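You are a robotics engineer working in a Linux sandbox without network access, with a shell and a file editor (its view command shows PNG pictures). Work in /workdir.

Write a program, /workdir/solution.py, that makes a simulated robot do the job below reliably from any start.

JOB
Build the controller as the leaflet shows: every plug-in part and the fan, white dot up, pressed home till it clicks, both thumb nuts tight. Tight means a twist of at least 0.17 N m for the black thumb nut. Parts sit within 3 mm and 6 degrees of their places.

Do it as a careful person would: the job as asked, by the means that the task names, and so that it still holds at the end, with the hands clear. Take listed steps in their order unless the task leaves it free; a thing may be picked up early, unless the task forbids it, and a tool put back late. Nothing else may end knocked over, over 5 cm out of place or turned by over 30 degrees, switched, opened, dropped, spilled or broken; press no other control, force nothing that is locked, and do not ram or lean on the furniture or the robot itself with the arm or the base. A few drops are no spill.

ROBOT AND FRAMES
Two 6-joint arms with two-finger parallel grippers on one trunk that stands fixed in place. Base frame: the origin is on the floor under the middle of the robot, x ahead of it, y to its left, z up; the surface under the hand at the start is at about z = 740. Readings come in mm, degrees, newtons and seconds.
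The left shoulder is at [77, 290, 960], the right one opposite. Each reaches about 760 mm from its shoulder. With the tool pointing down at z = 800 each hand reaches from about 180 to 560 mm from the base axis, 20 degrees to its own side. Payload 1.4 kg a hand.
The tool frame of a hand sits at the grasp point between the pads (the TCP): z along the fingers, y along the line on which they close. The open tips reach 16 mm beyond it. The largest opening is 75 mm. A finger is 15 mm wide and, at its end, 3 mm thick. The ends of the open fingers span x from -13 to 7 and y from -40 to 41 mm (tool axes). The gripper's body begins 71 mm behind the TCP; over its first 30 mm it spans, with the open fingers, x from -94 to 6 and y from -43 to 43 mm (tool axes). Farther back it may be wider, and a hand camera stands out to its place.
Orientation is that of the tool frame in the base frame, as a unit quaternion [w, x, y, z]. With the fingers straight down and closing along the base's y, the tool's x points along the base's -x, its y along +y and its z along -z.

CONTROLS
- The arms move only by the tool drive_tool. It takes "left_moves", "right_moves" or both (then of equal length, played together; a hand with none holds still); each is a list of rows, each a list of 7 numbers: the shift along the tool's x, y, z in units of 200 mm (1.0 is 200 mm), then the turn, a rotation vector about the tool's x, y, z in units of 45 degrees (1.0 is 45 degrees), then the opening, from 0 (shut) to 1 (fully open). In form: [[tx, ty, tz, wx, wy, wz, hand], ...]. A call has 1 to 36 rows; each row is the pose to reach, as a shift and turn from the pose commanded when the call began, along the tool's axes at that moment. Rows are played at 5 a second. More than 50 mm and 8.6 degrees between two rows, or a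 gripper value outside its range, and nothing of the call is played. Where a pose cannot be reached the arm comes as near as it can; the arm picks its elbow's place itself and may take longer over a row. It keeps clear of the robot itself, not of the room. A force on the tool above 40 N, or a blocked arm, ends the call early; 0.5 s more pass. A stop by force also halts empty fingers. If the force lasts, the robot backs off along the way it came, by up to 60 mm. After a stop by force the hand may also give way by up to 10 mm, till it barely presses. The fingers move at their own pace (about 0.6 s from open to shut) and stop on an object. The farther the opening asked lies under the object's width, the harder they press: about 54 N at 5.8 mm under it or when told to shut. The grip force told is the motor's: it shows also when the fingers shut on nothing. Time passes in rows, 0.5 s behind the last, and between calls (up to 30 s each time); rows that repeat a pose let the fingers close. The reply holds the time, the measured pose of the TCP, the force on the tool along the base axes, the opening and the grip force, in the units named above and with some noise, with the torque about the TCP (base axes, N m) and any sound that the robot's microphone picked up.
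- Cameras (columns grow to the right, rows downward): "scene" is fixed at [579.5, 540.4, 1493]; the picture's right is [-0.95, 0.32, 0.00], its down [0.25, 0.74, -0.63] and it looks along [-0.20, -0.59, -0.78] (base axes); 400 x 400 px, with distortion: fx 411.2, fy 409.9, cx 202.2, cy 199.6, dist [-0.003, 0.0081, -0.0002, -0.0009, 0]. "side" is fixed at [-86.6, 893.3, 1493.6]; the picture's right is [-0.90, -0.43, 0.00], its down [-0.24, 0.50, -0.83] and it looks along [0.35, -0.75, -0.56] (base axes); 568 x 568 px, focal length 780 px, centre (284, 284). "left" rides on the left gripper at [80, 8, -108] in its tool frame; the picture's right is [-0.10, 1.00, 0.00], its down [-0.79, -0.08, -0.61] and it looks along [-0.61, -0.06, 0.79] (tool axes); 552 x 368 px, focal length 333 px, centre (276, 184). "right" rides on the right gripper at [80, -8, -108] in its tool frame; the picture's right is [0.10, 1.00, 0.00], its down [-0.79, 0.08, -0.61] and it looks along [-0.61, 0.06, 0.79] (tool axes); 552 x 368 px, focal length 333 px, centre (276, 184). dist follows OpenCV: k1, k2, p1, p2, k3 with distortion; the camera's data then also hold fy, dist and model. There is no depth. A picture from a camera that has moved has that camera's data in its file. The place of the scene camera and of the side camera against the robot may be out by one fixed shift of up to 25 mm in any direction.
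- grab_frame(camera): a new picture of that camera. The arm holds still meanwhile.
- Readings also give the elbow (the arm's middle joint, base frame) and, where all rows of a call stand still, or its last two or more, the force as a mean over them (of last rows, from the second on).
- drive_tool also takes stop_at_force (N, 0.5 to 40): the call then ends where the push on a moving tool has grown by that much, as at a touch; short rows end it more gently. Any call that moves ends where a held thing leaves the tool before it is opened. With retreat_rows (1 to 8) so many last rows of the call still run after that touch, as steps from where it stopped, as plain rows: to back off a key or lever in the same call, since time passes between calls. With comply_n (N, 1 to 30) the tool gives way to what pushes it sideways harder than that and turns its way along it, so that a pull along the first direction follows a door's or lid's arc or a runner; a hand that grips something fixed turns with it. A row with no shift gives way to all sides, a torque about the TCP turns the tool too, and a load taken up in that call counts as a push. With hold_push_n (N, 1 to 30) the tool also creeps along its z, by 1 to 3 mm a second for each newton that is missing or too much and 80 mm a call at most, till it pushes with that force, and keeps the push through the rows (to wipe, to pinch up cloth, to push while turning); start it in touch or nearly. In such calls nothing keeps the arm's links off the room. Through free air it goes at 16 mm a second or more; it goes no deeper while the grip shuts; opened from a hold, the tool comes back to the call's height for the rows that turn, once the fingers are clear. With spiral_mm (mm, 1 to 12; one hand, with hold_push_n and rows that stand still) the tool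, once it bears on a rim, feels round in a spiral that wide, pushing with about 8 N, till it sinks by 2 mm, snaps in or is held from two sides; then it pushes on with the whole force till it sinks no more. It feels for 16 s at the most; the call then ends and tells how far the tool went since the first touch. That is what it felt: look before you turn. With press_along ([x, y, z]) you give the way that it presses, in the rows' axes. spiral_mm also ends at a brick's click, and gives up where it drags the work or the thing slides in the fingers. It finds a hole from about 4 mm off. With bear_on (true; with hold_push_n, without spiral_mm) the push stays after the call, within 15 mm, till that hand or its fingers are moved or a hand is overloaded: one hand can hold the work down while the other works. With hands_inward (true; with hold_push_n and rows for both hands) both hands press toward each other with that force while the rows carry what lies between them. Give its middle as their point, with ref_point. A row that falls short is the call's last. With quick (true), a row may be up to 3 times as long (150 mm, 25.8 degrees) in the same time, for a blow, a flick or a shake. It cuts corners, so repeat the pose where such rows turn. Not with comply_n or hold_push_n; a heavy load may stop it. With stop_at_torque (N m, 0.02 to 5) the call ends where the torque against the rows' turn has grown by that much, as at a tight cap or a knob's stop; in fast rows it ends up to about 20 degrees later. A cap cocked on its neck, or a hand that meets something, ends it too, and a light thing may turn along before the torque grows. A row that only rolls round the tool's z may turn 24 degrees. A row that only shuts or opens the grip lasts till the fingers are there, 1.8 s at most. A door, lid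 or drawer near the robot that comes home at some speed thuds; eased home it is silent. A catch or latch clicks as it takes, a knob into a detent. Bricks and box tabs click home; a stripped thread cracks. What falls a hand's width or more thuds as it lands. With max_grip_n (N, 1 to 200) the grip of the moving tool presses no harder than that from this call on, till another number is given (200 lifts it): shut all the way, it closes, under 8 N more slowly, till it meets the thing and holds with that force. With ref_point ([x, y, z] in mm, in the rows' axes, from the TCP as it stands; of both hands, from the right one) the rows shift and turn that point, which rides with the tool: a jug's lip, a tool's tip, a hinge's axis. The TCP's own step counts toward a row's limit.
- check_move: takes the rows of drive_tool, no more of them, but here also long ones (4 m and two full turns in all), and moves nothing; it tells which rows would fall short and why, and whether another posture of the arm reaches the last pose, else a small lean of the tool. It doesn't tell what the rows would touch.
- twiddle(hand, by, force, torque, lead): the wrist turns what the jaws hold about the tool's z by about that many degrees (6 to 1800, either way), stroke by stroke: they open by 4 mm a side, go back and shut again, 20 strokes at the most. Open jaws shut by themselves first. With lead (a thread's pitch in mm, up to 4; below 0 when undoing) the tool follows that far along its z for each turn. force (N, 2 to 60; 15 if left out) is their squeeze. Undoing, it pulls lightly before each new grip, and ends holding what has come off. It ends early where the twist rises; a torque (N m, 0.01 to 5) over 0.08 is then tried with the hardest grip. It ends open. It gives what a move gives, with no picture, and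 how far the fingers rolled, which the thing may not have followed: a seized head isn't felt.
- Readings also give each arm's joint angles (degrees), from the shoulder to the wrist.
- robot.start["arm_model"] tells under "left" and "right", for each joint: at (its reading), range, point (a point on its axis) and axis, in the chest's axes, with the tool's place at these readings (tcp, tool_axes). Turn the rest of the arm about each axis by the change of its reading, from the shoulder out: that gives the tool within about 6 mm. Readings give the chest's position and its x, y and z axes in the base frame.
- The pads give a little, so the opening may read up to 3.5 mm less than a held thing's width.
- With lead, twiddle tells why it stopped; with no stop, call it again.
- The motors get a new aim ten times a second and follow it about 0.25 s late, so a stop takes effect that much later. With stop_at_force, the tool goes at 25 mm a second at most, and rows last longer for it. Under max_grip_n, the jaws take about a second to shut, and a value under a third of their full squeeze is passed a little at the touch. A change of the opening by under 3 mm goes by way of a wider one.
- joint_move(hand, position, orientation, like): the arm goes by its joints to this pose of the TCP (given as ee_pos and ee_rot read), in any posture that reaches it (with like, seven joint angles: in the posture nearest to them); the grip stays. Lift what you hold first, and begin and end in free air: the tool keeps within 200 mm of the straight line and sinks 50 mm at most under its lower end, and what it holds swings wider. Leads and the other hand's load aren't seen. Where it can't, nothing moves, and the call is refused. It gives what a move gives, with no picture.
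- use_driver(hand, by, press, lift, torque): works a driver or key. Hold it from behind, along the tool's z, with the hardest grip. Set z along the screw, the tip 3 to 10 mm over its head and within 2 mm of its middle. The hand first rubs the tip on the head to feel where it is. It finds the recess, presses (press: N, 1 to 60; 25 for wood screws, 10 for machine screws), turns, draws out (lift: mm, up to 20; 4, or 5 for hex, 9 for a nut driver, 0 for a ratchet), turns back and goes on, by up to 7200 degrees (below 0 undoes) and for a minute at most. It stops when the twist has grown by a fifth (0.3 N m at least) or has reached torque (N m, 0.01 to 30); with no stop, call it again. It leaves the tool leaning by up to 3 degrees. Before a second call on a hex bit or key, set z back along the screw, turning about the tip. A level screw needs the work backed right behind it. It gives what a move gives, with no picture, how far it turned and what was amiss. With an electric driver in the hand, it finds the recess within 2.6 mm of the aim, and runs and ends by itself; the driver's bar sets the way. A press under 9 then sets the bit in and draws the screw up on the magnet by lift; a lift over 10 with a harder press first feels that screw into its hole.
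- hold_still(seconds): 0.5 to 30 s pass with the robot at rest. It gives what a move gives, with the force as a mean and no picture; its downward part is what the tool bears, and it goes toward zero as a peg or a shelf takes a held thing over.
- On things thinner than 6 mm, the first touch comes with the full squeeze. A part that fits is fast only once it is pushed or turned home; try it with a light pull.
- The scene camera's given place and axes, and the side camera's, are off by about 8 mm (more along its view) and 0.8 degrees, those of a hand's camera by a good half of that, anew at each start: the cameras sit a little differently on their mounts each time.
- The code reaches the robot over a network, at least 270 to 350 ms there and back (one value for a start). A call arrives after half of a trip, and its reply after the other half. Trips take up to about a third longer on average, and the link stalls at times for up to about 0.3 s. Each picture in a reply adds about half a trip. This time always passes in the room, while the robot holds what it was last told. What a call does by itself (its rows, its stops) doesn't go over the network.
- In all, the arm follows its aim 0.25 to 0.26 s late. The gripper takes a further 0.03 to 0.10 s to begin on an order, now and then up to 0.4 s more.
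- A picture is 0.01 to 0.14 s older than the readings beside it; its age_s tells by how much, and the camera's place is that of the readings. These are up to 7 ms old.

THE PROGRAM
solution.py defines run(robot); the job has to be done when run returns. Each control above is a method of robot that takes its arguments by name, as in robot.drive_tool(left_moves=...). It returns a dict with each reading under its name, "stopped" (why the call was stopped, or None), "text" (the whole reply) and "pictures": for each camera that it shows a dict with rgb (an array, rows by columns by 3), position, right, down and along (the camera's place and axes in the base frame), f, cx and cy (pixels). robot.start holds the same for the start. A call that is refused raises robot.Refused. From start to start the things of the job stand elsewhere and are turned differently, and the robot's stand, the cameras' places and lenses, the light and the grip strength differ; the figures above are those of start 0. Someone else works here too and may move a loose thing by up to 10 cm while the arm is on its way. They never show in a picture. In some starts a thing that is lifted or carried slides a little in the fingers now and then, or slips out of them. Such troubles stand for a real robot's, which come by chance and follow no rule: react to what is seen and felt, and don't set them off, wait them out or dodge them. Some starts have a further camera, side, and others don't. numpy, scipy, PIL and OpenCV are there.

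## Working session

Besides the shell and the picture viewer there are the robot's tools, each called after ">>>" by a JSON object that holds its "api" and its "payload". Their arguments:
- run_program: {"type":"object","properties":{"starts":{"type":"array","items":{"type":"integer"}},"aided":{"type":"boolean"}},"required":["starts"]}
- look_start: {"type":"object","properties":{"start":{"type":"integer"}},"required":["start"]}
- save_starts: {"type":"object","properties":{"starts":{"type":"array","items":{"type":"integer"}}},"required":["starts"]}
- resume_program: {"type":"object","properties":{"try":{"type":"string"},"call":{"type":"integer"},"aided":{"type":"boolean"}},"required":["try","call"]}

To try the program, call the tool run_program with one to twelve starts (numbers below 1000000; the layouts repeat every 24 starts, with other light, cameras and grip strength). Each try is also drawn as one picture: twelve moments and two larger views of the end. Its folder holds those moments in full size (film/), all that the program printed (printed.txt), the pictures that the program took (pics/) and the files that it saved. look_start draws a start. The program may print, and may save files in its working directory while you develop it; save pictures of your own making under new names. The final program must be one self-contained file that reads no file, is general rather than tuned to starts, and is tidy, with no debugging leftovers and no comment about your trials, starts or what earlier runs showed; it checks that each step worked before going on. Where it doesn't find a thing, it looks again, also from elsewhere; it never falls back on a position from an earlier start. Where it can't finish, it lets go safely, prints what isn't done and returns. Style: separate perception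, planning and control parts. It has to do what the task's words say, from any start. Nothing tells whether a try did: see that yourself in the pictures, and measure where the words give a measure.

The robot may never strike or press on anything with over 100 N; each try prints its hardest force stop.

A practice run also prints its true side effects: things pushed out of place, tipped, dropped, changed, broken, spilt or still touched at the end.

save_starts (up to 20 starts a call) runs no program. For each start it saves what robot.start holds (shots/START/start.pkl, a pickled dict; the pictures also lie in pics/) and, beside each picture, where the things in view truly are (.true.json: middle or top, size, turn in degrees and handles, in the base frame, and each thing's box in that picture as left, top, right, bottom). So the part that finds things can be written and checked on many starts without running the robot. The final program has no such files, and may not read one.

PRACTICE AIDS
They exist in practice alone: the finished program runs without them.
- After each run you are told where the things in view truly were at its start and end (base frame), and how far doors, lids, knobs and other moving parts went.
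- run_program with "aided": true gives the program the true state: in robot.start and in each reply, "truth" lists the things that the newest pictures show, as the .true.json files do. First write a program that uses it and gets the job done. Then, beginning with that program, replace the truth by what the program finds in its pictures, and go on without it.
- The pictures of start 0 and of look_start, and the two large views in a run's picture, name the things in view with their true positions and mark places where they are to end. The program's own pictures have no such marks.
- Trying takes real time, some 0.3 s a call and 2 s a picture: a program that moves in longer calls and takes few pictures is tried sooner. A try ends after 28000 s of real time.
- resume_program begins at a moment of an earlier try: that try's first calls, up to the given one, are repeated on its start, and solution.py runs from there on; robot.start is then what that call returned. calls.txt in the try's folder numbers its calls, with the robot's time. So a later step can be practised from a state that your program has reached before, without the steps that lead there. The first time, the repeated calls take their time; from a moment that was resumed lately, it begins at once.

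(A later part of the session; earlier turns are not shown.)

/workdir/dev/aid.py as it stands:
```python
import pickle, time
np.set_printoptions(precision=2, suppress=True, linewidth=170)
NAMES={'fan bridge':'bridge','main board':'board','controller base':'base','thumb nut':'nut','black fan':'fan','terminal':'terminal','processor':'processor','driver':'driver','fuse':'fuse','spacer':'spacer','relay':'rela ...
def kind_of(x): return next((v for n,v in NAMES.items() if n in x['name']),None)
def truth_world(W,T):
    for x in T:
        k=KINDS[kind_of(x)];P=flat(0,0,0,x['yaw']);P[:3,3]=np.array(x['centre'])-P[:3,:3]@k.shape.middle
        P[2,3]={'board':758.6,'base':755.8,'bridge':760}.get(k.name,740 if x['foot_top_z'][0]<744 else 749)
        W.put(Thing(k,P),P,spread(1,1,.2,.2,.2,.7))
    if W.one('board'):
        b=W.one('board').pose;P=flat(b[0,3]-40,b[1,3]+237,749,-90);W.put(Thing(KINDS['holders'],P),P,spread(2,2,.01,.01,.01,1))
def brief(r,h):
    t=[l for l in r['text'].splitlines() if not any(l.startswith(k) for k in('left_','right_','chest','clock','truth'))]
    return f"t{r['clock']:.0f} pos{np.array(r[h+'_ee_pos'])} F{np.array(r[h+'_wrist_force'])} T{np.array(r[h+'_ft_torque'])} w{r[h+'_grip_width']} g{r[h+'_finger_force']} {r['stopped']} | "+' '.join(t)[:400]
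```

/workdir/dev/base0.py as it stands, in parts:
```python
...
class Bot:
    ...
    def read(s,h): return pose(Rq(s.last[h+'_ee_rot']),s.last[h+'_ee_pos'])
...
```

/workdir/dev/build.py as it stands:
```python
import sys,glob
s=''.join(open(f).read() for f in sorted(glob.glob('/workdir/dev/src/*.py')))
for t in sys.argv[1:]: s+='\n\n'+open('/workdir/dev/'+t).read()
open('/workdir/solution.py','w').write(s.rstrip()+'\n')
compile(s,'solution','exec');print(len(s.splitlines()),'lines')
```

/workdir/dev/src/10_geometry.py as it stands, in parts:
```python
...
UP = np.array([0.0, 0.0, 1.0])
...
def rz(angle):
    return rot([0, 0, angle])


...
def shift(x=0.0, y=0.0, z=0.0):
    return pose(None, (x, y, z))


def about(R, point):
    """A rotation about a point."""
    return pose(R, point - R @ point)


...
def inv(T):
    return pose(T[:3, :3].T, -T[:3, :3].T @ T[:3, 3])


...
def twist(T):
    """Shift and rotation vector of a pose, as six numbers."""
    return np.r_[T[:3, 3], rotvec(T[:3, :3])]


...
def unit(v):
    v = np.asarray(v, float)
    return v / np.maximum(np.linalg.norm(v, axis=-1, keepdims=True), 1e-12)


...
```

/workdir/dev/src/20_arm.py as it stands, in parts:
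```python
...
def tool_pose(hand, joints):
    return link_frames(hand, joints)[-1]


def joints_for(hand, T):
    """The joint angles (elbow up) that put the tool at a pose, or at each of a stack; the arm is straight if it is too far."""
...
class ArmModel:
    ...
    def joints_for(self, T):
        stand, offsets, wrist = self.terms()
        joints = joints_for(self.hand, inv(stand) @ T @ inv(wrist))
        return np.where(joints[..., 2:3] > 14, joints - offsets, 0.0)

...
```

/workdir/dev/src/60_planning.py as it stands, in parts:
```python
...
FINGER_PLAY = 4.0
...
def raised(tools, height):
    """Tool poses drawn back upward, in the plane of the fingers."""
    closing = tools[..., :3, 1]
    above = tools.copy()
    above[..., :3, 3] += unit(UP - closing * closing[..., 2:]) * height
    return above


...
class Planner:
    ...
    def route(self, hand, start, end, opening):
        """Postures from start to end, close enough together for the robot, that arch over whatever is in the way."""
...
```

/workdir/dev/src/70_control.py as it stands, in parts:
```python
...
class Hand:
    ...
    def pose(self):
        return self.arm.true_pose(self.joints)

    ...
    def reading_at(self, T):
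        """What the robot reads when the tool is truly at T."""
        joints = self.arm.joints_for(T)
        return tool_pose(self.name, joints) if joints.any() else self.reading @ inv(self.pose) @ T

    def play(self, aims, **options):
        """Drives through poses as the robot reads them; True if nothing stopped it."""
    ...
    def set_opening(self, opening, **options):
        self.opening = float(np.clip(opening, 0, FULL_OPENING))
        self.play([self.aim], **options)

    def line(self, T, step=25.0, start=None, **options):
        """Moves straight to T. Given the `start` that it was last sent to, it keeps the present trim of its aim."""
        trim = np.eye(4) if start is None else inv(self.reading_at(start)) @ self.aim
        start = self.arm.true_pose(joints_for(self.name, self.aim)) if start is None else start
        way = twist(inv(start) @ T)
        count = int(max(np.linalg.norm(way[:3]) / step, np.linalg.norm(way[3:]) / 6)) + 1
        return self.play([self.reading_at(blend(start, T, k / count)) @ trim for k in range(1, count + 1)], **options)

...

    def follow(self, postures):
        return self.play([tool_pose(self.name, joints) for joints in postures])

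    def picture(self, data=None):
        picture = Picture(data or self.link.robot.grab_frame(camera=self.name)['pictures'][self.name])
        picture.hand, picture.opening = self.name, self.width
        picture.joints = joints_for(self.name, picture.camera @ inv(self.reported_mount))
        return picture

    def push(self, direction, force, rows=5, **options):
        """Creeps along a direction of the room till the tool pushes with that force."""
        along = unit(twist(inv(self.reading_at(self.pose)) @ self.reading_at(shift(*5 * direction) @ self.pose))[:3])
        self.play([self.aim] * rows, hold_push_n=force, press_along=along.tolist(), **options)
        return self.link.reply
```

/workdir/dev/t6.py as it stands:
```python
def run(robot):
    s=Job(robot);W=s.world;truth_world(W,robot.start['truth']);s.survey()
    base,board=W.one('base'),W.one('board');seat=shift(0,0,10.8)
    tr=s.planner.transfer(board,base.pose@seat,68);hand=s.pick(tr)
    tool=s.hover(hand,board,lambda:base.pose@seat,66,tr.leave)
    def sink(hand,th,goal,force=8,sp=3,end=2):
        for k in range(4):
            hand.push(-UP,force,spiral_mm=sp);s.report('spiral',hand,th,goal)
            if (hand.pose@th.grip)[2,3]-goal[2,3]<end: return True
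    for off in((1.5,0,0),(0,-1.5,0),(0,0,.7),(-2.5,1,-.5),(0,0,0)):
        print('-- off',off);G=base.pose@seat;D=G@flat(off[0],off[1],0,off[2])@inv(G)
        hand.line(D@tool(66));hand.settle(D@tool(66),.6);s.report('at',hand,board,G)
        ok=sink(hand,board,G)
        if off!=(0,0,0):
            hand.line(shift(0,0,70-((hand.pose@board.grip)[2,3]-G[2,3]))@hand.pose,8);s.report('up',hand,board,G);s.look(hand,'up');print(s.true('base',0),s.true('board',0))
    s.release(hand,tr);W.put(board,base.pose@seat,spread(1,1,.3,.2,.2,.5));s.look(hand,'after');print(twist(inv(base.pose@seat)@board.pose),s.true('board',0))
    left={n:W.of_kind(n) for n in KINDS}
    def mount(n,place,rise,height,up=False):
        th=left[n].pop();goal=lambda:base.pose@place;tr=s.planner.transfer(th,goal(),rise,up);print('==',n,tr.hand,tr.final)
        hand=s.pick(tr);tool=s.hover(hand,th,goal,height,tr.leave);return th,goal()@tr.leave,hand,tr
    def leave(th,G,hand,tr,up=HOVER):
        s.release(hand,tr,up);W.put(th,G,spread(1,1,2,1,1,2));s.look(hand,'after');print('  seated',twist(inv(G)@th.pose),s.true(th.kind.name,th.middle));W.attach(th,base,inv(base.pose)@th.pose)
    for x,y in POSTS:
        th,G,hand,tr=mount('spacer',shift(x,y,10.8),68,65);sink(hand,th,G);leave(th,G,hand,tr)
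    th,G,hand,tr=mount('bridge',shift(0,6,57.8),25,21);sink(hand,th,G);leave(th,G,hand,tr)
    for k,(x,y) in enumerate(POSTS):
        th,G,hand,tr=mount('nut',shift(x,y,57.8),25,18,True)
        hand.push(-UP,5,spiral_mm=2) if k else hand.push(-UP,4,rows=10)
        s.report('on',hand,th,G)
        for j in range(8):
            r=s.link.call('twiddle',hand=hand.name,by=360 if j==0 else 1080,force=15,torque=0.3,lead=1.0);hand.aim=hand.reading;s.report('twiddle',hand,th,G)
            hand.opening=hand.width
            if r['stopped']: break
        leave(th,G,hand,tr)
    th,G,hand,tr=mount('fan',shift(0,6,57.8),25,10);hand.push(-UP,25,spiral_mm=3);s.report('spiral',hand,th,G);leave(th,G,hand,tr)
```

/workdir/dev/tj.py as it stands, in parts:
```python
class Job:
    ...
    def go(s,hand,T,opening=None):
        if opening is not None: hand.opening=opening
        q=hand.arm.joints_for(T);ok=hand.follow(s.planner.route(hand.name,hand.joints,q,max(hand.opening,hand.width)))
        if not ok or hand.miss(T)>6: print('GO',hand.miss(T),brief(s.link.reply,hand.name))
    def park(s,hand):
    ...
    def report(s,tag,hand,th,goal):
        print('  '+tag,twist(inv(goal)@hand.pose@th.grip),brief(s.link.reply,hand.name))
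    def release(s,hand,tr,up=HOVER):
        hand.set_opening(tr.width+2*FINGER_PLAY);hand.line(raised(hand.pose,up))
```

```bash
cd /workdir; cat > dev/pr.sh <<'E'
#!/bin/bash
sed -E "s/(left|right) joints allow a turn about the tool's z of: \[[^]]*\]//g; s/stops so far: [0-9]+, the hardest at [0-9]+ N//; s/; the commanded pose is now the measured one//g; s/'(name|size)': [^,]*(, [0-9.]+, [0-9.]+\])?, //g; s/(stopped in row.*)(\|.*)stopped in row.*/\1\2/; s/stopped in row [0-9]+ \([a-z]+ hand\): //g; s/it sank and bears again, or is held from two sides/SANK/; s/the (left|right) tool went since the first touch/went/; s/\| +$//; s/ +/ /g" /workdir/runs/$1/printed.txt
E
dev/pr.sh 010_start0 | grep -v "look survey" | sed -n '5,80p' | cut -c1-260
```

```text
 look pre right [-0.32 -0.63 0.89] boar:0.91/1
 belief-truth [ 0.23 -0.05 -0.06] -0.0033206439729127624
 down [-0.66 -0.34 -1.91 0.16 -0.03 -0.16] t42 pos[ 555.7 -113.4 786.4] F[ 1.4 -0.5 1. ] T[-0.05 0.02 0.02] w34.0 g0.0 None 
 shut 26.0 [-1.4 1.2 -0.94 -0.23 -0.25 0.05] t46 pos[ 556.2 -112. 783.9] F[-1.9 -0.5 1.3] T[0. 0.03 0.01] w25.5 g53.8 None 
 up t48 pos[ 554.6 -113.1 820.2] F[ 0.3 -0.2 -2. ] T[-0.01 -0.03 0.01] w25.5 g54.3 None 
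 look hover right [ 0.11 -0.41 0.77] boar:0.84/3 nut:0.80/0 driv:0.77/1
 grip change [ 1.61 -0.08 -0.54 0.08 -0.2 -0.11] miss [-3.75 0.18 0.01 0.1 -0.27 0.57]
 belief-truth [-0.54 0.42 0.67] -0.44821941041206514 0 [('base', array([ 0.08, -0.3 , -0.28]))]
 look hover right [ 0.03 -0.69 0.79] boar:0.84/0 nut:0.84/0 driv:0.82/0
 grip change [ 0. -0.01 -0.02 -0.01 -0.02 -0.01] miss [ 0.27 -0.78 0.21 -0.09 0.36 -0.13]
 belief-truth [-0.54 0.49 1.12] -0.17320361716342347 0 [('base', array([ 0.08, -0.3 , -0.28]))]
-- off (1.5, 0, 0)
 at [ 1.67 -0.36 65.72 -0.24 -0.04 -0.15] t63 pos[416.2 -81.6 855.7] F[-0.9 0.7 -2. ] T[-0.02 -0.03 -0.02] w25.5 g53.5 None 
 spiral [-2.86 -2.77 49.25 2.15 0. 0.19] t72 pos[412.8 -76.9 839.5] F[0.3 0.4 4.3] T[-0.26 0.02 -0.08] w25.5 g54.0 SANK | went: [-2.2, 3.4, -14.3] 
 spiral [-2.68 -2.19 29.34 3.01 6.07 0.38] t77 pos[413.2 -79.5 819.5] F[ 0.5 0.4 -0.2] T[-0.14 -0.04 -0.04] w25.5 g54.0 SANK | went: [0.5, -2.9, -21.1] 
 spiral [-0.83 -0.93 0.33 1.31 0.56 -0.3 ] t84 pos[414.9 -79.1 790.5] F[0. 1.5 3.7] T[-0.38 0.27 -0.07] w25.5 g53.6 SANK | went: [0.9, 1.9, -26.9] 
 up [-0.18 -1.98 65.58 1.06 0.45 -0.32] t87 pos[414. -79.9 855.7] F[ 0.5 -0.1 -2.1] T[ 0. 0.01 -0.05] w25.5 g54.4 None 
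 look up right [-0.32 -0.52 -0.01] boar:0.83/14 nut:0.86/1 driv:0.81/0
{'centre': [411.0, -73.0, 788.0], 'yaw': -90.0, 'tilt': 0, 'foot_top_z': [749.0, 828.0]} {'centre': [410.0, -74.0, 841.0], 'yaw': -90.0, 'tilt': 0, 'foot_top_z': [829.0, 853.0]}
-- off (0, -1.5, 0)
 at [-0.69 -1.93 66.06 0.07 0.15 0.17] t92 pos[414.8 -78.9 856.4] F[-0.3 -0.2 -0.7] T[ 0. -0.02 -0.03] w25.5 g53.9 None 
 spiral [-1.72 -1.4 1.01 -0.39 -0.42 0.09] t99 pos[415.5 -77.4 791.3] F[-2.3 -2.2 1.8] T[ 0.21 -0.14 -0.02] w25.5 g53.8 SANK | went: [1.6, 1.4, -47.5] 
 up [-0.63 -2.8 65.06 -0.75 -0.77 0.04] t102 pos[414.2 -78.6 855.3] F[ 0.4 -0.1 -2.6] T[-0.03 -0.03 0.02] w25.5 g53.6 None 
 look up right [-0.16 -0.45 0.71] boar:0.84/1 nut:0.87/1 driv:0.77/1
{'centre': [411.0, -73.0, 788.0], 'yaw': -90.0, 'tilt': 0, 'foot_top_z': [749.0, 828.0]} {'centre': [410.0, -74.0, 840.0], 'yaw': -90.0, 'tilt': 2, 'foot_top_z': [826.0, 854.0]}
-- off (0, 0, 0.7)
 at [-0.42 0.14 66.46 0.08 0.17 1.05] t107 pos[416.8 -78.6 856.8] F[ 1.6 1.2 -1. ] T[-0.07 -0.01 0.01] w25.5 g53.9 None 
 spiral [-0.39 0.42 50.22 1.65 -8.16 0.95] t114 pos[416.1 -75.2 840.5] F[-1.9 0.4 1.9] T[-0.2 0.03 -0.01] w25.5 g54.3 SANK | went: [0.4, 3.9, -11.8] 
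 spiral [ -1.27 0.67 43.55 3.06 -11.59 1.06] t123 pos[415.6 -72.9 833.7] F[-0.7 3.3 3.3] T[-0.47 0.03 -0.07] w25.6 g53.7 SANK | went: [-0.5, 2.7, -6.2] 
 spiral [ -2.79 -0.1 37.64 5.56 -14.55 1.71] t140 pos[413.7 -70.1 827.7] F[-1.1 0.8 1.2] T[-0.2 0. -0.06] w25.6 g54.2 SANK | went: [-1.2, 2.4, -5.5] 
 spiral [ -1.74 -0.26 33.27 5.23 -15.46 1.57] t157 pos[413.6 -70.8 823.2] F[-2.3 7.1 10.5] T[-0.93 -0.05 -0.28] w25.7 g53.7 None | went: [-0.2, 0.8, -2.7]
 up [ -2.16 -0.73 62.95 4.13 -14.57 1.26] t159 pos[413.6 -70.9 852.9] F[-0.1 1.5 -2.5] T[-0.02 -0.07 -0.05] w25.7 g54.1 None 
 look up right [ 0.04 -0.19 0.7 ] boar:0.78/1 hold:0.90/2 driv:0.83/0
{'centre': [411.0, -74.0, 788.0], 'yaw': -90.0, 'tilt': 0, 'foot_top_z': [749.0, 828.0]} {'centre': [411.0, -68.0, 838.0], 'yaw': -89.0, 'tilt': 16, 'foot_top_z': [797.0, 879.0]}
-- off (-2.5, 1, -0.5)
 at [-1.37 -1.31 64.14 -0.39 -0.37 -0.29] t165 pos[415.3 -79.1 853.5] F[-1.1 0.1 -2.1] T[ 0.02 -0.02 0.06] w25.7 g53.8 None 
 spiral [-1.1 -0.6 0.28 -0. -1.94 -0.11] t174 pos[415.8 -78.6 789.8] F[-0.9 -0.9 0.7] T[ 0.13 -0.09 0.04] w25.5 g54.1 SANK | went: [0.0, 1.2, -46.3] 
 up [-1. -1.45 65.52 -0.47 -2.3 -0.04] t177 pos[415.2 -78.7 854.9] F[ 0.2 1.3 -2.3] T[-0.02 0.01 -0.01] w25.5 g54.6 None 
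 look up right [ 0.05 -0.6 0.96] boar:0.82/1 driv:0.78/1 nut:0.88/0
{'centre': [411.0, -74.0, 788.0], 'yaw': -90.0, 'tilt': 0, 'foot_top_z': [749.0, 828.0]} {'centre': [411.0, -74.0, 841.0], 'yaw': -90.0, 'tilt': 1, 'foot_top_z': [827.0, 854.0]}
-- off (0, 0, 0)
 at [ 0.16 -0.35 65.96 0.13 0.04 0.17] t182 pos[416.2 -79.7 854.9] F[ 1. 0.9 -1.4] T[ 0.01 0.01 -0.02] w25.5 g53.8 None 
 spiral [ 0.11 -0.31 48.43 0.25 -0.21 0.24] t188 pos[416.2 -79.5 837.4] F[0.9 1.3 1. ] T[-0.2 0.03 0.02] w25.5 g54.1 SANK | went: [-0.9, 0.0, -14.9] 
 spiral [-0.08 -0.31 38.12 1.3 -6.21 0.23] t198 pos[415.6 -77. 827.1] F[-0.9 -0.3 2.8] T[-0.22 0.01 -0.09] w25.5 g54.4 SANK | went: [-0.1, 2.1, -9.0] 
 spiral [-0.69 -0.83 -0.32 0.24 0.47 0.36] t205 pos[415.7 -78.8 788.7] F[-0.5 0. 3.4] T[ 0.12 -0.18 0.06] w25.5 g53.9 SANK | went: [0.0, -1.9, -39.2] 
 look after right [-0.18 -0.09 0.71] boar:0.89/1 base:0.65/1 hold:0.90/1 nut:0.85/0 driv:0.79/1
[-0.56 0.08 0.08 -0.14 -0.08 0.36] {'centre': [411.0, -73.0, 776.0], 'yaw': -90.0, 'tilt': 0, 'foot_top_z': [765.0, 787.0]}
== spacer right True
 look pre right [ 0.03 -0.52 0.95] brid:0.72/5 boar:0.65/1 spac:0.72/0
 belief-truth [-0.77 -0.2 -0.01] 74.99888008244764
 down [-1.07 -0.28 -0.87 0.03 0.07 -0.09] t226 pos[ 315.9 -191.3 783.4] F[-0.6 0. 0.3] T[ 0.02 -0.01 0.01] w21.4 g0.1 None 
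 shut 14.0 [-0.79 0.44 -0.07 0.01 -0. -0.26] t231 pos[ 314.6 -191.7 782.2] F[ 0.2 -0.2 -0.8] T[-0.02 -0.02 -0.02] w12.4 g53.7 None 
 up t232 pos[ 314.4 -191.9 820.3] F[-1. 0. -1.] T[ 0.02 -0.01 0.03] w12.4 g54.4 None 
 look hover right [ 0.59 -0.37 0.62] spac:0.56/0 base:0.96/1 boar:0.87/4 hold:0.94/0 driv:0.50/0
 grip change [-0.51 0.03 -0.27 -0.16 0.51 0.02] miss [ 0.72 -0.68 -0.38 0.66 -0.15 -0.36]
 belief-truth [-0.95 1.1 -0.82] 73.58945850350688 1 [('base', array([ 0. , 0.72, -0.23])), ('board', array([ 0.19, -0.02, -0.01]))]
 look hover right [ 0.23 -0.34 -0.2 ] spac:0.58/0 base:0.96/2 boar:0.84/2 hold:0.95/0 driv:0.63/0
 grip change [ 0.06 -0. -0.11 -0.02 0.07 0.02] miss [ 0.02 0.79 -0.68 -0.05 -0.2 0.12]
 belief-truth [-1.08 -0.14 -1.07] 73.12357124303122 1 [('base', array([-0. , 0.75, -0.22])), ('board', array([ 0.21, -0.07, 0.03]))]
 spiral [-0.14 0.84 -2.03 0.76 1.9 -0.44] t263 pos[ 415.3 -161.8 807.6] F[-2.8 -3.1 7.8] T[ 0.29 -0.12 0.03] w12.2 g53.4 None | went: [0.1, 0.3, 0.0]
 look after right [ 0.45 -0.16 0.12] base:0.91/1 boar:0.70/3 hold:0.90/0 spac:0.39/0 rela:0.00/0
 seated [0. 0. 0. 0. 0. 0.] {'centre': [418.0, -165.0, 810.0], 'yaw': -143.0, 'tilt': 1, 'foot_top_z': [788.0, 832.0]}
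== spacer left True
GO 20.40407989106234 t278 pos[ 239.6 -483.2 941.9] F[ 0.7 -0.9 0.3] T[-0.01 0. 0.01] w22.2 g0.0 None 
 look pre left [ 0.51 0.04 -0.36] hold:0.89/2 spac:0.73/0 proc:0.77/0 driv:0.85/0 term:0.90/1 driv:0.90/0 driv:0.91/0 fuse:0.65/2
 belief-truth [ 0.11 -0.23 0.03] 45.00204470866629
 down [-0.74 0.24 -0.09 0.08 -0.16 0. ] t285 pos[346.9 202.4 792.7] F[-0.4 -0.9 0.2] T[-0.01 0.01 -0.02] w22.0 g0.1 None 
 shut 14.0 [-1.18 -0.92 -0.01 -0.02 -0.01 -0.15] t288 pos[347.5 202.2 792.4] F[-0.7 0.7 0.6] T[ 0.01 0.01 -0.02] w12.8 g53.7 None 
 up t289 pos[348.1 202.6 832.7] F[-0.6 0. -1. ] T[-0.03 -0.01 0. ] w12.7 g54.1 None 
 look hover left [-0.44 -0.1 -0.42] spac:0.56/2 base:0.89/2 boar:0.90/14 term:0.85/2
 grip change [ 0.72 0.14 -0.02 0.18 0.57 -0.05] miss [-2.69 -0.83 -1.03 -0.21 -1.51 0.41]
 belief-truth [0.99 1.74 0.28] 45.35035862771173 1 [('base', array([-0. , 0.68, -0.13])), ('board', array([-0.73, -0.03, 0. ]))]
 look hover left [-0.4 -0.02 -0.42] spac:0.52/0 base:0.87/1 boar:0.90/7 term:0.89/1
 grip change [ 0.46 0.11 -0.13 0.12 -0.52 -0.04] miss [-1.25 0.55 -1.18 -0.35 0.41 -0.19]
 belief-truth [ 0.26 1.18 -0.45] 44.73996156270931 1 [('base', array([ 0.01, 0.65, -0.1 ])), ('board', array([-0.69, 0.03, -0.03]))]
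 look hover left [-0.09 0.06 -0.15] spac:0.53/0 base:0.80/9 boar:0.92/9 term:0.88/0
```

```bash
cd /workdir/dev; python3 - <<'E'
s=open('src/70_control.py').read()
s=s.replace('''    def follow(self, postures):
        return self.play([tool_pose(self.name, joints) for joints in postures])
''','''    def follow(self, postures):
        return self.play([tool_pose(self.name, joints) for joints in postures])

    def relax(self):
        """In free air, a reading far from the aim means that the robot has been told another pose than was thought."""
        lag = twist(inv(self.aim) @ self.reading)
        if np.linalg.norm(lag[:3]) > 4 or np.linalg.norm(lag[3:]) > 1:
            self.aim = self.reading
''')
s=s.replace('''    def push(self, direction, force, rows=5, **options):
        """Creeps along a direction of the room till the tool pushes with that force."""
        along = unit(twist(inv(self.reading_at(self.pose)) @ self.reading_at(shift(*5 * direction) @ self.pose))[:3])
        self.play([self.aim] * rows, hold_push_n=force, press_along=along.tolist(), **options)
        return self.link.reply
''','''    def push(self, force, moves=(np.eye(4),) * 5, **options):
        """Creeps downward till the tool pushes with that force, while it makes small moves (given in the room's frame)."""
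        here = self.pose
        backward = inv(self.reading_at(here))
        along = unit((backward @ self.reading_at(shift(z=-5) @ here))[:3, 3])
        self.play([self.aim @ backward @ self.reading_at(move @ here) for move in moves], hold_push_n=force, press_along=along.tolist(), **options)
        return self.link.reply
''')
open('src/70_control.py','w').write(s)
s=open('tj.py').read()
s=s.replace("q=hand.arm.joints_for(T);ok=hand.follow(s.planner.route(hand.name,hand.joints,q,","hand.relax();q=hand.arm.joints_for(T);ok=hand.follow(s.planner.route(hand.name,joints_for(hand.name,hand.aim),q,")
s=s.replace("        if not ok or hand.miss","        hand.relax()\n        if not ok or hand.miss")
s=s.replace("hand.set_opening(tr.width+2*FINGER_PLAY);hand.line(raised(hand.pose,up))","hand.set_opening(tr.width+2*FINGER_PLAY);hand.line(raised(hand.pose,up));print('  lag',twist(inv(hand.aim)@hand.reading))")
open('tj.py','w').write(s)
s=open('t6.py').read()
a=s.index("    def sink(");b=s.index("    for off in")
s=s[:a]+'''    def sink(hand,th,goal,force=3,amp=1.6,yaw=.9,free=42):
        for k in range(8):
            P=hand.pose@th.grip;t=np.arange(1,15)+14*k;c=P[:3,3]
            fade=np.minimum(1,(14-np.arange(1,15))/2)
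            moves=[shift(*f*amp*np.array([np.sin(u*1.1),np.sin(u*.73)]))@about(rz(f*yaw*np.sin(u*.45)),c) for u,f in zip(t,fade)]
            hand.push(force,moves);s.report('wiggle',hand,th,goal)
            h=(hand.pose@th.grip)[2,3]-goal[2,3]
            if h<free: break
        if h>3:
            hand.line(shift(0,0,-h+1)@hand.pose,5,stop_at_force=14);s.report('slide',hand,th,goal)
        hand.push(4);s.report('push',hand,th,goal)
'''+s[b:]
s=s.replace("((1.5,0,0),(0,-1.5,0),(0,0,.7),(-2.5,1,-.5),(0,0,0))","((1.5,0,0),(0,0,.7),(0,1,-.7),(0,0,0))")
s=s.replace("sink(hand,th,G);leave(th,G,hand,tr)\n    th,G,hand,tr=mount('bridge',shift(0,6,57.8),25,21);sink(hand,th,G)","sink(hand,th,G,yaw=0);leave(th,G,hand,tr)\n    th,G,hand,tr=mount('bridge',shift(0,6,57.8),25,21);sink(hand,th,G,free=1)")
s=s.replace("hand.push(-UP,5,spiral_mm=2) if k else hand.push(-UP,4,rows=10)","hand.push(5,spiral_mm=2) if k else hand.push(4,[np.eye(4)]*10)").replace("hand.push(-UP,25","hand.push(25")
open('t6.py','w').write(s)
E
python3 build.py aid.py tj.py t6.py
```

```text
1307 lines
```

>>> {"api": "run_program", "payload": {"starts": [0], "aided": true}}

```text
start 0: the program ran to its end; ended at 761 s after 285 calls; force stops 0; side effects: none; picture: runs/011_start0/film.png
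truly, at the start (base frame, mm): grey controller base middle [411.0, -73.0, 788.0], turned -90.0 degrees; green main board middle [551.0, -105.0, 768.0], turned -90.0 degrees; white spacer middle [350.0, 204.0, 771.0], turned 10.0 degrees; white spacer middle [318.0, -196.0, 762.0], turned 159.0 degrees; grey fan bridge middle [377.0, -309.0, 761.0], turned -90.0 degrees; processor module middle [325.0, 287.0, 749.0], turned -14.0 degrees; purple driver module middle [522.0, 210.0, 759.0], turned 82.0 degrees; purple driver module middle [607.0, 195.0, 759.0], turned 104.0 degrees; purple driver module middle [473.0, 159.0, 759.0], turned 160.0 degrees; yellow relay middle [358.0, 67.0, 760.0], turned -130.0 degrees; red fuse middle [375.0, 136.0, 759.0], turned -20.0 degrees; orange terminal middle [304.0, -67.0, 751.0], turned -30.0 degrees; orange terminal middle [439.0, 202.0, 760.0], turned 117.0 degrees; black thumb nut middle [573.0, -259.0, 756.0], turned -153.0 degrees; black thumb nut middle [583.0, -364.0, 756.0], turned 148.0 degrees; black fan middle [448.0, -271.0, 759.0], turned 37.0 degrees
truly, at the end (base frame, mm): grey controller base middle [411.0, -73.0, 788.0], turned -90.0 degrees; green main board middle [411.0, -73.0, 776.0], turned -90.0 degrees; white spacer middle [417.0, 19.0, 789.0], turned -120.0 degrees; white spacer middle [417.0, -165.0, 789.0], turned -155.0 degrees; grey fan bridge middle [417.0, -74.0, 816.0], turned -90.0 degrees; processor module middle [325.0, 287.0, 749.0], turned -14.0 degrees; purple driver module middle [522.0, 210.0, 759.0], turned 82.0 degrees; purple driver module middle [607.0, 195.0, 759.0], turned 104.0 degrees; purple driver module middle [473.0, 159.0, 759.0], turned 160.0 degrees; yellow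 relay middle [358.0, 67.0, 760.0], turned -131.0 degrees; red fuse middle [375.0, 136.0, 759.0], turned -20.0 degrees; orange terminal middle [304.0, -67.0, 751.0], turned -30.0 degrees; orange terminal middle [439.0, 202.0, 760.0], turned 117.0 degrees; black thumb nut middle [373.0, 53.0, 761.0], turned -150.0 degrees; black thumb nut middle [417.0, -165.0, 824.0], turned -140.0 degrees; black fan middle [417.0, -74.0, 825.0], turned 0.0 degrees
.11] boar:0.55/0 base:0.61/6 fan:0.81/3 hold:0.96/1
  belief-truth [ 0.88  0.03 -0.28] 0.3950837413425461
  down [-1.03  0.15 -0.06  0.19 -0.12  0.07] t730 pos[ 447.8 -271.3  773.3] F[-0.7  0.5  0.1] T[ 0.    0.02 -0.03] w48.0 g0.1 None | right joints allow a turn about the tool's z of: [150.0, -80.0]
  shut 40.0 [ 0.1   0.19 -0.02 -0.03  0.1   0.11] t735 pos[ 446.5 -271.4  772.9] F[ 0.5 -0.2  0. ] T[ 0.    0.01 -0.02] w39.0 g53.9 None | right joints allow a turn about the tool's z of: [150.0, -90.0]
  up t736 pos[ 447.  -270.7  810.1] F[ 0.2  0.6 -1.4] T[-0.01 -0.04 -0.04] w39.0 g53.8 None | right joints allow a turn about the tool's z of: [150.0, -80.0]
 look hover right [-0.2  -0.58  0.72] fan:0.74/1 boar:0.76/1 base:0.00/0 hold:0.94/1 driv:0.83/0
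  grip change [-0.79  0.05  0.25  0.22 -0.57 -0.04] miss [ 0.71  1.14 -0.97  0.02  0.41  0.11]
  belief-truth [ 0.98  0.42 -0.94] 0.08327815334928346 0 [('base', array([-0.1 , -0.39,  0.01])), ('board', array([ 0.33, -0.34,  0.12]))]
 look hover right [-0.31 -0.54  0.63] fan:0.74/0 boar:0.77/2 base:0.00/0 hold:0.92/1 driv:0.83/0
  grip change [-0.06  0.01  0.11  0.1  -0.1   0.02] miss [ 1.38  0.41 -0.6  -0.23  0.04 -0.18]
  belief-truth [ 0.51  1.07 -1.54] -0.2235124669139168 1 [('base', array([-0.1 , -0.39,  0.01])), ('board', array([ 0.33, -0.34,  0.12]))]
 look hover right [ 0.01 -0.26  0.55] fan:0.76/0 boar:0.74/3 base:0.00/0 hold:0.93/2 driv:0.84/0
  grip change [-0.03  0.01  0.07  0.04 -0.06  0.02] miss [-0.05  0.42 -0.99 -0.3  -0.18 -0.03]
  belief-truth [ 1.05  0.05 -1.04] -0.08557216259768552 1 [('base', array([-0.09, -0.39,  0.01])), ('board', array([ 0.33, -0.34,  0.12]))]
  spiral [ 0.27  0.51 -0.61 -0.2  -0.29  0.06] t757 pos[412.4 -68.1 841. ] F[ 0.2 -0.4  0.8] T[ 0.02 -0.01 -0.03] w39.0 g54.3 stopped in row 5 (right hand): it sank and bears again, or is held from two sides; the commanded pose is now the measured one | right joints allow a turn about the tool's z of: [80.0, -150.0] the right tool went since the first touch: [-0.2, -0.2, -0.7] heard: snap stopped in row 5 (right hand): it sank and bears again, or is held from two sides; the commanded pose is now the measured one
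  lag [ 0.03 -1.32  2.97  0.12  0.11  0.11]
 look after right [ 0.02 -0.4   0.64] boar:0.79/2 base:0.00/0 hold:0.94/0 fan:0.90/0 driv:0.78/0
  seated [-0.37 -0.31  0.25  0.04  0.06 -0.04] {'name': 'black fan', 'centre': [417.0, -74.0, 825.0], 'size': [40.0, 40.0, 20.0], 'yaw': 0.0, 'tilt': 0, 'foot_top_z': [815.0, 835.0]}
```

```bash
cd /workdir; dev/pr.sh 011_start0 | grep -vE "look (survey|pre|hover|up)|grip change|^ down|^ up t|belief" | sed -n '5,120p' | cut -c1-420
```

```text
 shut 26.0 [-0.79 -0.18 0.43 -0.23 0.01 0.05] t44 pos[ 556.7 -113.5 784.8] F[-2.1 -0.7 -0.5] T[0.09 0.03 0.04] w25.4 g53.4 None 
-- off (1.5, 0, 0)
 at [ 2.06 -0.26 66.4 0.05 0.12 0.01] t66 pos[416.7 -82. 858.4] F[ 0.9 0. -0.9] T[-0.02 -0.01 -0.01] w25.4 g53.7 None 
 wiggle [ 1.62 2.72 63.34 0.53 -0.11 -0.03] t69 pos[419.5 -81.5 855.4] F[-0.2 -0.1 1.5] T[ 0.03 0.02 -0.05] w25.4 g54.0 None 
 wiggle [ 1.13 3.66 63.1 0.98 0.06 -0.36] t73 pos[420.2 -81.1 855.2] F[0.3 1.3 3.8] T[-0.16 0.06 -0.07] w25.4 g53.8 None 
 wiggle [ 1.8 3.56 63.21 0.86 0.14 -0.11] t77 pos[420.2 -81.8 855.3] F[0. 0.2 2.1] T[-0.29 0.03 0.05] w25.4 g53.3 None 
 wiggle [ 0.83 3.12 62.93 0.65 0.06 -0.35] t81 pos[419.8 -80.8 855. ] F[-0.6 0.2 3.7] T[0. 0.01 0.02] w25.4 g54.1 None 
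 wiggle [ 1.58 2.86 63.42 0.75 0.18 -0.34] t84 pos[419.5 -81.6 855.5] F[1.4 0.9 2.3] T[-0.2 0.04 -0.03] w25.4 g54.2 None 
 wiggle [ 1.84 2.99 63.03 0.64 0.05 -0.24] t88 pos[419.7 -81.8 855.1] F[-1.6 -0.2 3. ] T[-0.16 0.01 -0.06] w25.4 g54.2 None 
 wiggle [ 1.53 3.49 63.23 0.64 0.05 -0.24] t92 pos[420.2 -81.5 855.3] F[-1.9 -0.8 0. ] T[-0.01 -0.05 -0.02] w25.4 g54.2 None 
 wiggle [ 1.26 3.72 62.79 0.98 0.03 -0.13] t96 pos[420.3 -81.2 854.9] F[-0.3 0.5 4.5] T[-0.26 0.03 -0.04] w25.4 g54.0 None 
 slide [ 1.98 2.92 62.91 0.87 -0.05 -0.37] t97 pos[419.5 -81.9 855. ] F[-1.3 -1.8 1.3] T[0.16 0.02 0. ] w25.4 g53.6 the force on the tool changed by as much as was asked; the commanded pose now lies on the row's line, as far along as the tool got 
 push [ 2.21 2.86 63.11 0.86 0.14 -0.11] t99 pos[419.5 -82.2 855.2] F[-1.2 0. 1.8] T[-0.18 0.02 -0.02] w25.4 g53.8 None 
 up [ 2.06 1.79 66.86 0.41 0.03 -0.13] t100 pos[418.6 -82. 858.9] F[-0.4 0.3 -2.9] T[-0.02 -0.04 0.02] w25.4 g53.6 None 
{'centre': [411.0, -73.0, 788.0], 'yaw': -90.0, 'tilt': 0, 'foot_top_z': [749.0, 828.0]} {'centre': [414.0, -76.0, 842.0], 'yaw': -90.0, 'tilt': 0, 'foot_top_z': [830.0, 853.0]}
-- off (0, 0, 0.7)
 at [-0.48 -1.64 65.48 -0.07 -0.12 0.9 ] t105 pos[415.3 -78.9 857.5] F[ 2.1 1.3 -0.9] T[0. 0. 0.01] w25.4 g54.3 None 
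 wiggle [ 0.03 0.81 61.87 0.86 -0.61 1.05] t109 pos[417.4 -79.2 854. ] F[0.4 2.1 4.5] T[-0.5 0.04 -0.08] w25.4 g54.1 None 
 wiggle [ 0.07 1.3 62. 0.62 -0.5 1.07] t113 pos[418. -79.3 854.1] F[-0.7 0.2 4.6] T[-0.35 0.05 0.01] w25.4 g54.1 None 
 wiggle [ 0.11 1.31 62.57 0.85 -0.37 0.97] t116 pos[417.9 -79.4 854.7] F[-2.4 -0.6 -1.9] T[-0.07 0.01 0. ] w25.4 g54.1 None 
 wiggle [ 0.48 0.85 62.08 0.74 -0.5 1.07] t120 pos[417.5 -79.7 854.2] F[-2.6 1.3 2.5] T[-0.37 0.02 -0.11] w25.4 g53.8 None 
 wiggle [-0.62 0.95 63.01 0.51 -0.27 1.11] t124 pos[417.7 -78.7 855.1] F[-0.7 -1.4 1.5] T[-0.04 -0.02 0.04] w25.4 g54.8 None 
 wiggle [-0.08 0.52 62.6 0.63 -0.37 0.97] t127 pos[417.2 -79.2 854.7] F[-0.7 0.7 2.9] T[-0.34 0.01 -0.03] w25.4 g54.1 None 
 wiggle [ 0.41 0.88 61.69 0.74 -0.59 0.94] t131 pos[417.5 -79.6 853.8] F[-2.8 -0.4 1.1] T[-0.2 -0.04 -0.07] w25.4 g54.3 None 
 wiggle [ 0.07 0.68 62.19 0.74 -0.48 0.96] t135 pos[417.3 -79.3 854.3] F[1.3 0.5 3.1] T[-0.39 0.06 -0.03] w25.4 g54.4 None 
 slide [ 0.17 0.63 60.77 0.86 -0.48 0.95] t136 pos[417.2 -79.4 852.9] F[-1.7 -1.6 -2.2] T[-0.06 0.01 -0.03] w25.5 g53.7 the force on the tool changed by as much as was asked; the commanded pose now lies on the row's line, as far along as the tool got 
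 push [-0.07 0.52 60. 0.63 -0.37 0.97] t138 pos[417.2 -79.2 852.1] F[-1.1 0.4 3.2] T[-0.37 -0.04 -0.07] w25.5 g54.6 None 
 up [-0.09 0.23 64.73 0.4 -0.36 0.98] t140 pos[417. -79.2 856.8] F[ 0.3 1. -2.5] T[ 0. -0.03 0.01] w25.5 g54.2 None 
{'centre': [411.0, -73.0, 788.0], 'yaw': -90.0, 'tilt': 0, 'foot_top_z': [749.0, 828.0]} {'centre': [412.0, -74.0, 840.0], 'yaw': -89.0, 'tilt': 2, 'foot_top_z': [825.0, 854.0]}
-- off (0, 1, -0.7)
 at [-0.89 1.61 66.46 0.14 0.3 -1.02] t145 pos[418.5 -79.2 858.7] F[ 0.7 0.7 -2.2] T[-0.04 0.01 -0.01] w25.5 g53.8 None 
 wiggle [ 0.35 4.18 62.87 0.95 -0.11 -1.34] t149 pos[420.7 -80.3 855.2] F[0.3 2.7 5.7] T[-0.55 0.08 -0.07] w25.5 g53.9 None 
 wiggle [ 0.67 4.96 62.65 1.05 0.08 -1.08] t152 pos[421.5 -80.7 855. ] F[ 0.1 -0.3 3. ] T[-0.31 -0.01 -0.05] w25.5 g54.6 None 
 wiggle [ 0.4 5.38 62.95 1.06 -0.02 -1.21] t156 pos[421.9 -80.4 855.3] F[0.5 0.9 3.6] T[-0.34 0.04 -0.01] w25.5 g54.1 None 
 wiggle [ 0.53 5.31 62.76 1.06 -0.11 -1.34] t160 pos[421.8 -80.5 855.1] F[-1.1 0.7 3.1] T[-0.32 0.03 -0.08] w25.5 g54.0 None 
 wiggle [ 0.68 5.35 62.95 1.17 0. -1.33] t164 pos[421.8 -80.7 855.3] F[-0.1 1.1 3.6] T[-0.41 0.03 -0.07] w25.5 g54.0 None 
 wiggle [ 0.86 5.41 62.64 1.17 -0.15 -1.12] t167 pos[421.9 -80.8 855. ] F[-0.4 0.6 3.1] T[-0.3 0.02 -0.06] w25.5 g53.9 None 
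 wiggle [ 0.39 5.66 62.82 1.42 0. -1.33] t171 pos[422. -80.4 855.2] F[-1.3 0.1 2.9] T[-0.36 0. -0.05] w25.5 g53.8 None 
 wiggle [ 0.57 5.06 63.15 1.05 0.08 -1.08] t175 pos[421.6 -80.6 855.5] F[-0.9 0.6 -0.1] T[-0.17 0. 0.04] w25.5 g54.0 None 
 slide [ 1.33 3.73 62.87 0.94 -0.04 -1.1 ] t176 pos[420.3 -81.3 855.2] F[ 0.4 -0.4 3.9] T[-0.33 0.03 -0.03] w25.5 g53.6 the force on the tool changed by as much as was asked; the commanded pose now lies on the row's line, as far along as the tool got 
 push [ 0.99 3.44 62.57 0.95 -0.15 -1.11] t178 pos[420. -80.9 854.9] F[-0.6 0.2 3.7] T[-0.31 0.03 -0.01] w25.5 g54.7 None 
 up [ 0.31 2.79 65.58 0.84 -0.17 -1. ] t179 pos[419.4 -80.2 857.9] F[-0.4 0.5 -1.6] T[-0.01 0.01 0.03] w25.5 g54.3 None 
{'centre': [411.0, -73.0, 788.0], 'yaw': -90.0, 'tilt': 0, 'foot_top_z': [749.0, 828.0]} {'centre': [416.0, -75.0, 841.0], 'yaw': -91.0, 'tilt': 1, 'foot_top_z': [829.0, 853.0]}
-- off (0, 0, 0)
 at [-0.36 -0.23 66.09 -0.14 -0.03 0.32] t184 pos[416.5 -78.7 858.1] F[-0.9 -1. -1.8] T[-0.01 -0.04 -0.02] w25.5 g54.1 None 
 wiggle [ 0.04 0.62 63.05 0.22 -0.25 0.27] t188 pos[417.2 -79. 855.1] F[-0.5 0.3 4.4] T[-0.36 0.05 0.06] w25.5 g54.4 None 
 wiggle [ 0.4 0.93 62.76 0.08 -0.16 0.4 ] t192 pos[417.6 -79.4 854.8] F[-0.6 0.4 2.9] T[-0.24 0. -0.01] w25.5 g53.8 None 
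 wiggle [ 0.36 0.36 62.33 0.34 -0.5 0.35] t196 pos[416.9 -79.2 854.4] F[-1. -0.6 1.6] T[-0.29 0. 0.03] w25.5 g54.3 None 
 wiggle [ 0.05 -0.21 62.46 0.09 -0.49 0.24] t199 pos[416.4 -78.9 854.5] F[-0.7 0.6 4. ] T[-0.24 0. 0.08] w25.5 g53.5 None 
 wiggle [-0.03 -0.77 61. -0.13 -0.08 -0.04] t203 pos[415.9 -79. 853. ] F[-0.7 1.3 -1.4] T[-0.07 0. -0.03] w25.5 g53.9 None 
 wiggle [-0.12 -1.59 48.83 -0.35 -0.25 -0.41] t207 pos[415.1 -78.8 840.8] F[-1.5 -0.8 5.5] T[-0.24 0.02 -0.05] w25.5 g54.1 None 
 wiggle [-0.72 -1.34 33.52 -0.35 -0.29 -0.18] t211 pos[415.4 -78.1 825.5] F[-0.9 -0.7 -1.5] T[ 0.03 -0.02 0.01] w25.5 g54.0 None 
 slide [-0.73 -1.53 1.43 -0.48 -0.18 -0.16] t213 pos[415.3 -78. 793.4] F[ 0.5 0.1 -0.6] T[-0.02 -0.04 0. ] w25.5 g54.3 None 
 push [-0.37 -1.63 0.13 -0.48 -0.29 -0.18] t215 pos[415.2 -78.3 792.1] F[-1.6 -0.3 5.5] T[-0.04 -0.17 0.09] w25.5 g53.5 None 
 lag [-1.35 0.17 4.69 -0.19 -0.24 0.26]
 look after right [-0.34 -0.11 0.11] boar:0.91/2 base:0.69/2 hold:0.90/2 nut:0.76/0 driv:0.79/0
[-0.05 0.25 0.09 -0.17 -0.03 -0.23] {'centre': [411.0, -73.0, 776.0], 'yaw': -90.0, 'tilt': 0, 'foot_top_z': [765.0, 787.0]}
== spacer right True
 shut 14.0 [ 0.18 0.24 0.03 -0.1 -0.05 -0.16] t236 pos[ 314.8 -192.3 783.2] F[ 0.1 -0.5 1.1] T[-0.02 -0.01 0. ] w12.2 g53.8 None 
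 wiggle [-0.57 0.02 49.9 0.09 -0.06 -0.24] t259 pos[ 415.6 -163. 860.6] F[-0.2 0.3 0.6] T[ 0.02 0.01 -0.01] w12.1 g53.8 None 
 wiggle [-0.56 0.53 46.2 0.08 -0.06 -0.24] t262 pos[ 415.1 -163.1 856.9] F[1.2 1.9 4.9] T[0.07 0.04 0. ] w12.1 g53.9 None 
 wiggle [-1.29 0. 46.13 0.03 0.19 -0.24] t266 pos[ 415.7 -163.5 856.8] F[-1.6 0.5 4.5] T[0.02 0.02 0. ] w12.1 g54.2 None 
 wiggle [-1.05 0.14 46.03 0.03 0.2 -0.24] t270 pos[ 415.5 -163.3 856.7] F[0.6 1.4 6.1] T[ 0.05 0.03 -0.03] w12.1 g54.0 None 
 wiggle [-1.33 -0.03 46.02 -0.05 0.12 -0.24] t274 pos[ 415.7 -163.6 856.7] F[-1.2 -0.9 2.6] T[0.03 0.02 0.03] w12.1 g54.0 None 
 wiggle [-1.38 0.03 46.03 0.04 0.19 -0.24] t277 pos[ 415.7 -163.6 856.7] F[-0.4 0.9 5.5] T[0.03 0.03 0.06] w12.1 g54.2 None 
 wiggle [-1. 0.11 45.92 0.11 0.1 -0.24] t281 pos[ 415.6 -163.3 856.6] F[-1.7 -0.3 2.4] T[ 0.03 -0.01 0.02] w12.1 g54.6 None 
 wiggle [-1. 0.03 46. 0.08 -0.06 -0.4 ] t285 pos[ 415.7 -163.4 856.7] F[0.3 0.8 5.3] T[ 0.03 0.01 -0.02] w12.1 g53.7 None 
 slide [-1.3 0.59 46.2 -0.08 0.7 -0.23] t286 pos[ 414.9 -163.3 856.8] F[-1.6 -0.4 0.2] T[ 0.02 -0.01 0.04] w12.1 g54.5 the force on the tool changed by as much as was asked; the commanded pose now lies on the row's line, as far along as the tool got 
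 push [-1.43 0.33 46.07 -0.25 0.56 -0.13] t288 pos[ 415.1 -163.5 856.7] F[-0.9 0.5 4. ] T[0.05 0.02 0.01] w12.1 g54.2 None 
 lag [ 0.95 -0.06 3.2 -0.09 0.07 -0. ]
 look after right [ 0.35 -0.62 0.32] base:0.97/0 boar:0.86/2 hold:0.94/0 spac:0.90/0 rela:0.81/0 driv:0.70/0 driv:0.68/0
 seated [-0.17 0.03 0.44 -0.05 0.27 -0.06] {'centre': [417.0, -165.0, 789.0], 'yaw': -155.0, 'tilt': 0, 'foot_top_z': [767.0, 811.0]}
== spacer left True
 shut 14.0 [ 0.48 0.12 0.49 -0.03 -0.16 0.1 ] t313 pos[346.7 201.5 791.9] F[-1.2 0.2 2.2] T[-0.04 -0.01 0.01] w12.8 g53.9 None 
 wiggle [-1.02 -0.39 52.88 0.12 0.1 0.15] t333 pos[416.8 23.7 864.9] F[-0.4 0.9 -0.2] T[ 0.01 0. -0.01] w12.8 g54.2 None 
 wiggle [-1.06 0.08 40.7 0.22 0.18 0.07] t337 pos[417.1 23.7 852.7] F[ 0.2 -0.6 -0.1] T[ 0. -0.01 0.03] w12.8 g54.4 None 
 slide [-0.9 0.4 1.17 0.32 0.24 0.09] t339 pos[417.1 23.3 813.1] F[0.4 0. 0.6] T[0. 0.04 0.02] w12.8 g53.5 None 
 push [-1.06 0.25 -0.63 0.32 0.24 0.09] t341 pos[416.9 23.4 811.3] F[-0.9 0.8 5.1] T[-0.01 0.02 -0.02] w12.8 g53.8 None 
 lag [ 0.32 0.44 2.98 0.07 0.09 -0.01]
 look after left [-0.47 0.26 -1.21] base:0.88/2 boar:0.90/7 spac:0.87/1 term:0.87/1
 seated [-0.64 0.31 0.18 -0.15 0.28 0.02] {'centre': [417.0, 19.0, 789.0], 'yaw': -120.0, 'tilt': 0, 'foot_top_z': [767.0, 811.0]}
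== bridge right True
 shut 46.5 [ 0.51 0.29 -0.18 0. -0.12 0. ] t365 pos[ 374.6 -309.8 772.8] F[ 0.5 0.1 27. ] T[ 0. -0.23 0.03] w45.6 g53.6 None 
 wiggle [-0.12 -0.26 5.15 -0.1 0.31 -0.02] t382 pos[414.3 -68.1 836.8] F[-2.5 -0.8 0.1] T[-0.03 0.02 -0.04] w45.6 g53.6 None 
 wiggle [-0.09 0.27 0.82 -0.33 0.08 -0.02] t385 pos[413.7 -68.1 832.5] F[0.6 0.4 4.8] T[-0.03 0. 0.04] w45.6 g53.7 None 
 push [-0.19 0.18 0.92 -0.34 0.08 -0.14] t387 pos[413.8 -68.2 832.6] F[-0.7 -0.8 5.1] T[-0.02 0.02 0.05] w45.6 g54.1 None 
 lag [-0.11 -0.58 4.19 0.12 0.23 0. ]
 look after right [-0.37 -0.16 0.77] brid:0.87/1 boar:0.78/1 base:0.82/1 hold:0.95/1 nut:0.79/0 driv:0.80/0
 seated [-0.57 0.64 0.69 -0.18 -0.01 0.08] {'centre': [417.0, -74.0, 816.0], 'yaw': -90.0, 'tilt': 0, 'foot_top_z': [811.0, 820.0]}
== nut right True
 shut 24.5 [ 0.17 1.21 -0.3 -0.09 -0.07 0. ] t408 pos[ 586.9 -367.8 775. ] F[-1.7 0.8 0.1] T[-0.01 -0.01 -0.02] w22.6 g54.3 None 
 on [-0.46 -0.58 7.27 -0.1 0.26 -0.27] t429 pos[ 415.9 -161.6 844.5] F[-0.9 0.2 5.4] T[ 0.01 -0.18 0.01] w22.3 g54.3 None 
 twiddle [ 1.15 -1.11 10.7 0.61 0.35 0.48] t456 pos[ 416.5 -163.4 848. ] F[ 0.4 0. -0.8] T[ 0.02 -0.03 0. ] w35.8 g0.1 None | fingers rolled: 360.0 strokes: 3
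 twiddle [ 0.21 0.21 11.91 0.1 0.24 42.13] t519 pos[ 415.4 -162.4 847.9] F[-2.4 -0.4 0.5] T[ 0. 0.01 -0.02] w35.8 g0.0 None | fingers rolled: 291.0 strokes: 6
 twiddle [ -0.18 -1.59 9.89 0.93 0.96 -49.02] t595 pos[ 417. -163. 848.3] F[-1.4 0.8 -0.7] T[ 0.01 -0.01 0. ] w37.6 g0.1 None | fingers rolled: 611.0 strokes: 6
 twiddle [ -2.77 2.59 11.93 0.65 -0.05 151.38] t633 pos[ 415.7 -160.8 846.5] F[0.5 0.5 1.6] T[ 0. 0. -0.01] w0.7 g0.0 the grip shut on nothing | fingers rolled: 160.0 strokes: 2 stopped: the grip shut on nothing
 lag [ 0.35 0.56 2.49 -0.16 -0.02 -0.06]
 look after right [ 0.13 -0.73 0.31] base:0.99/1 boar:0.80/3 hold:0.94/1 nut:0.69/1 rela:0.83/0 driv:0.81/0
 seated [-0.78 0.13 1.02 -0.03 0.01 0.01] {'centre': [417.0, -165.0, 824.0], 'yaw': -140.0, 'tilt': 0, 'foot_top_z': [817.0, 831.0]}
== nut right True
 shut 24.5 [-0.69 -0.16 0.5 0.09 0.08 -0. ] t661 pos[ 575.2 -262.9 770.8] F[-1.9 -0.6 0.3] T[-0.01 0.02 -0.01] w22.9 g53.9 None 
 on [ 0.45 -0.56 10.51 1.03 1.2 -0.97] t697 pos[414.8 22. 850. ] F[2.6 0.9 7.3] T[-0.06 0.02 0.01] w23.0 g54.0 None | went: [0.0, -0.1, 0.0]
 twiddle [ -4.37 -0.28 10.89 -0.08 0. 179.68] t717 pos[410.7 24. 846.8] F[ 1. 1.1 -0.3] T[0.01 0.02 0.01] w0.0 g29.4 the grip shut on nothing | fingers rolled: 0.0 strokes: 0 stopped: the grip shut on nothing
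 lag [ 0.26 -0.64 0.51 0.1 -0.05 -0. ]
 look after right [ 0.58 -0.18 0.41] base:0.99/0 hold:0.96/1 boar:0.80/2 nut:0.28/3 driv:0.92/0 rela:0.78/1 term:0.83/0 term:0.83/0
 seated [0. 0. 0. 0. 0. 0.] {'centre': [373.0, 53.0, 761.0], 'yaw': -150.0, 'tilt': 90, 'foot_top_z': [744.0, 777.0]}
== fan right True
 shut 40.0 [ 0.1 0.19 -0.02 -0.03 0.1 0.11] t735 pos[ 446.5 -271.4 772.9] F[ 0.5 -0.2 0. ] T[ 0. 0.01 -0.02] w39.0 g53.9 None 
 spiral [ 0.27 0.51 -0.61 -0.2 -0.29 0.06] t757 pos[412.4 -68.1 841. ] F[ 0.2 -0.4 0.8] T[ 0.02 -0.01 -0.03] w39.0 g54.3 SANK | went: [-0.2, -0.2, -0.7] heard: snap 
 lag [ 0.03 -1.32 2.97 0.12 0.11 0.11]
 look after right [ 0.02 -0.4 0.64] boar:0.79/2 base:0.00/0 hold:0.94/0 fan:0.90/0 driv:0.78/0
 seated [-0.37 -0.31 0.25 0.04 0.06 -0.04] {'centre': [417.0, -74.0, 825.0], 'yaw': 0.0, 'tilt': 0, 'foot_top_z': [815.0, 835.0]}
```

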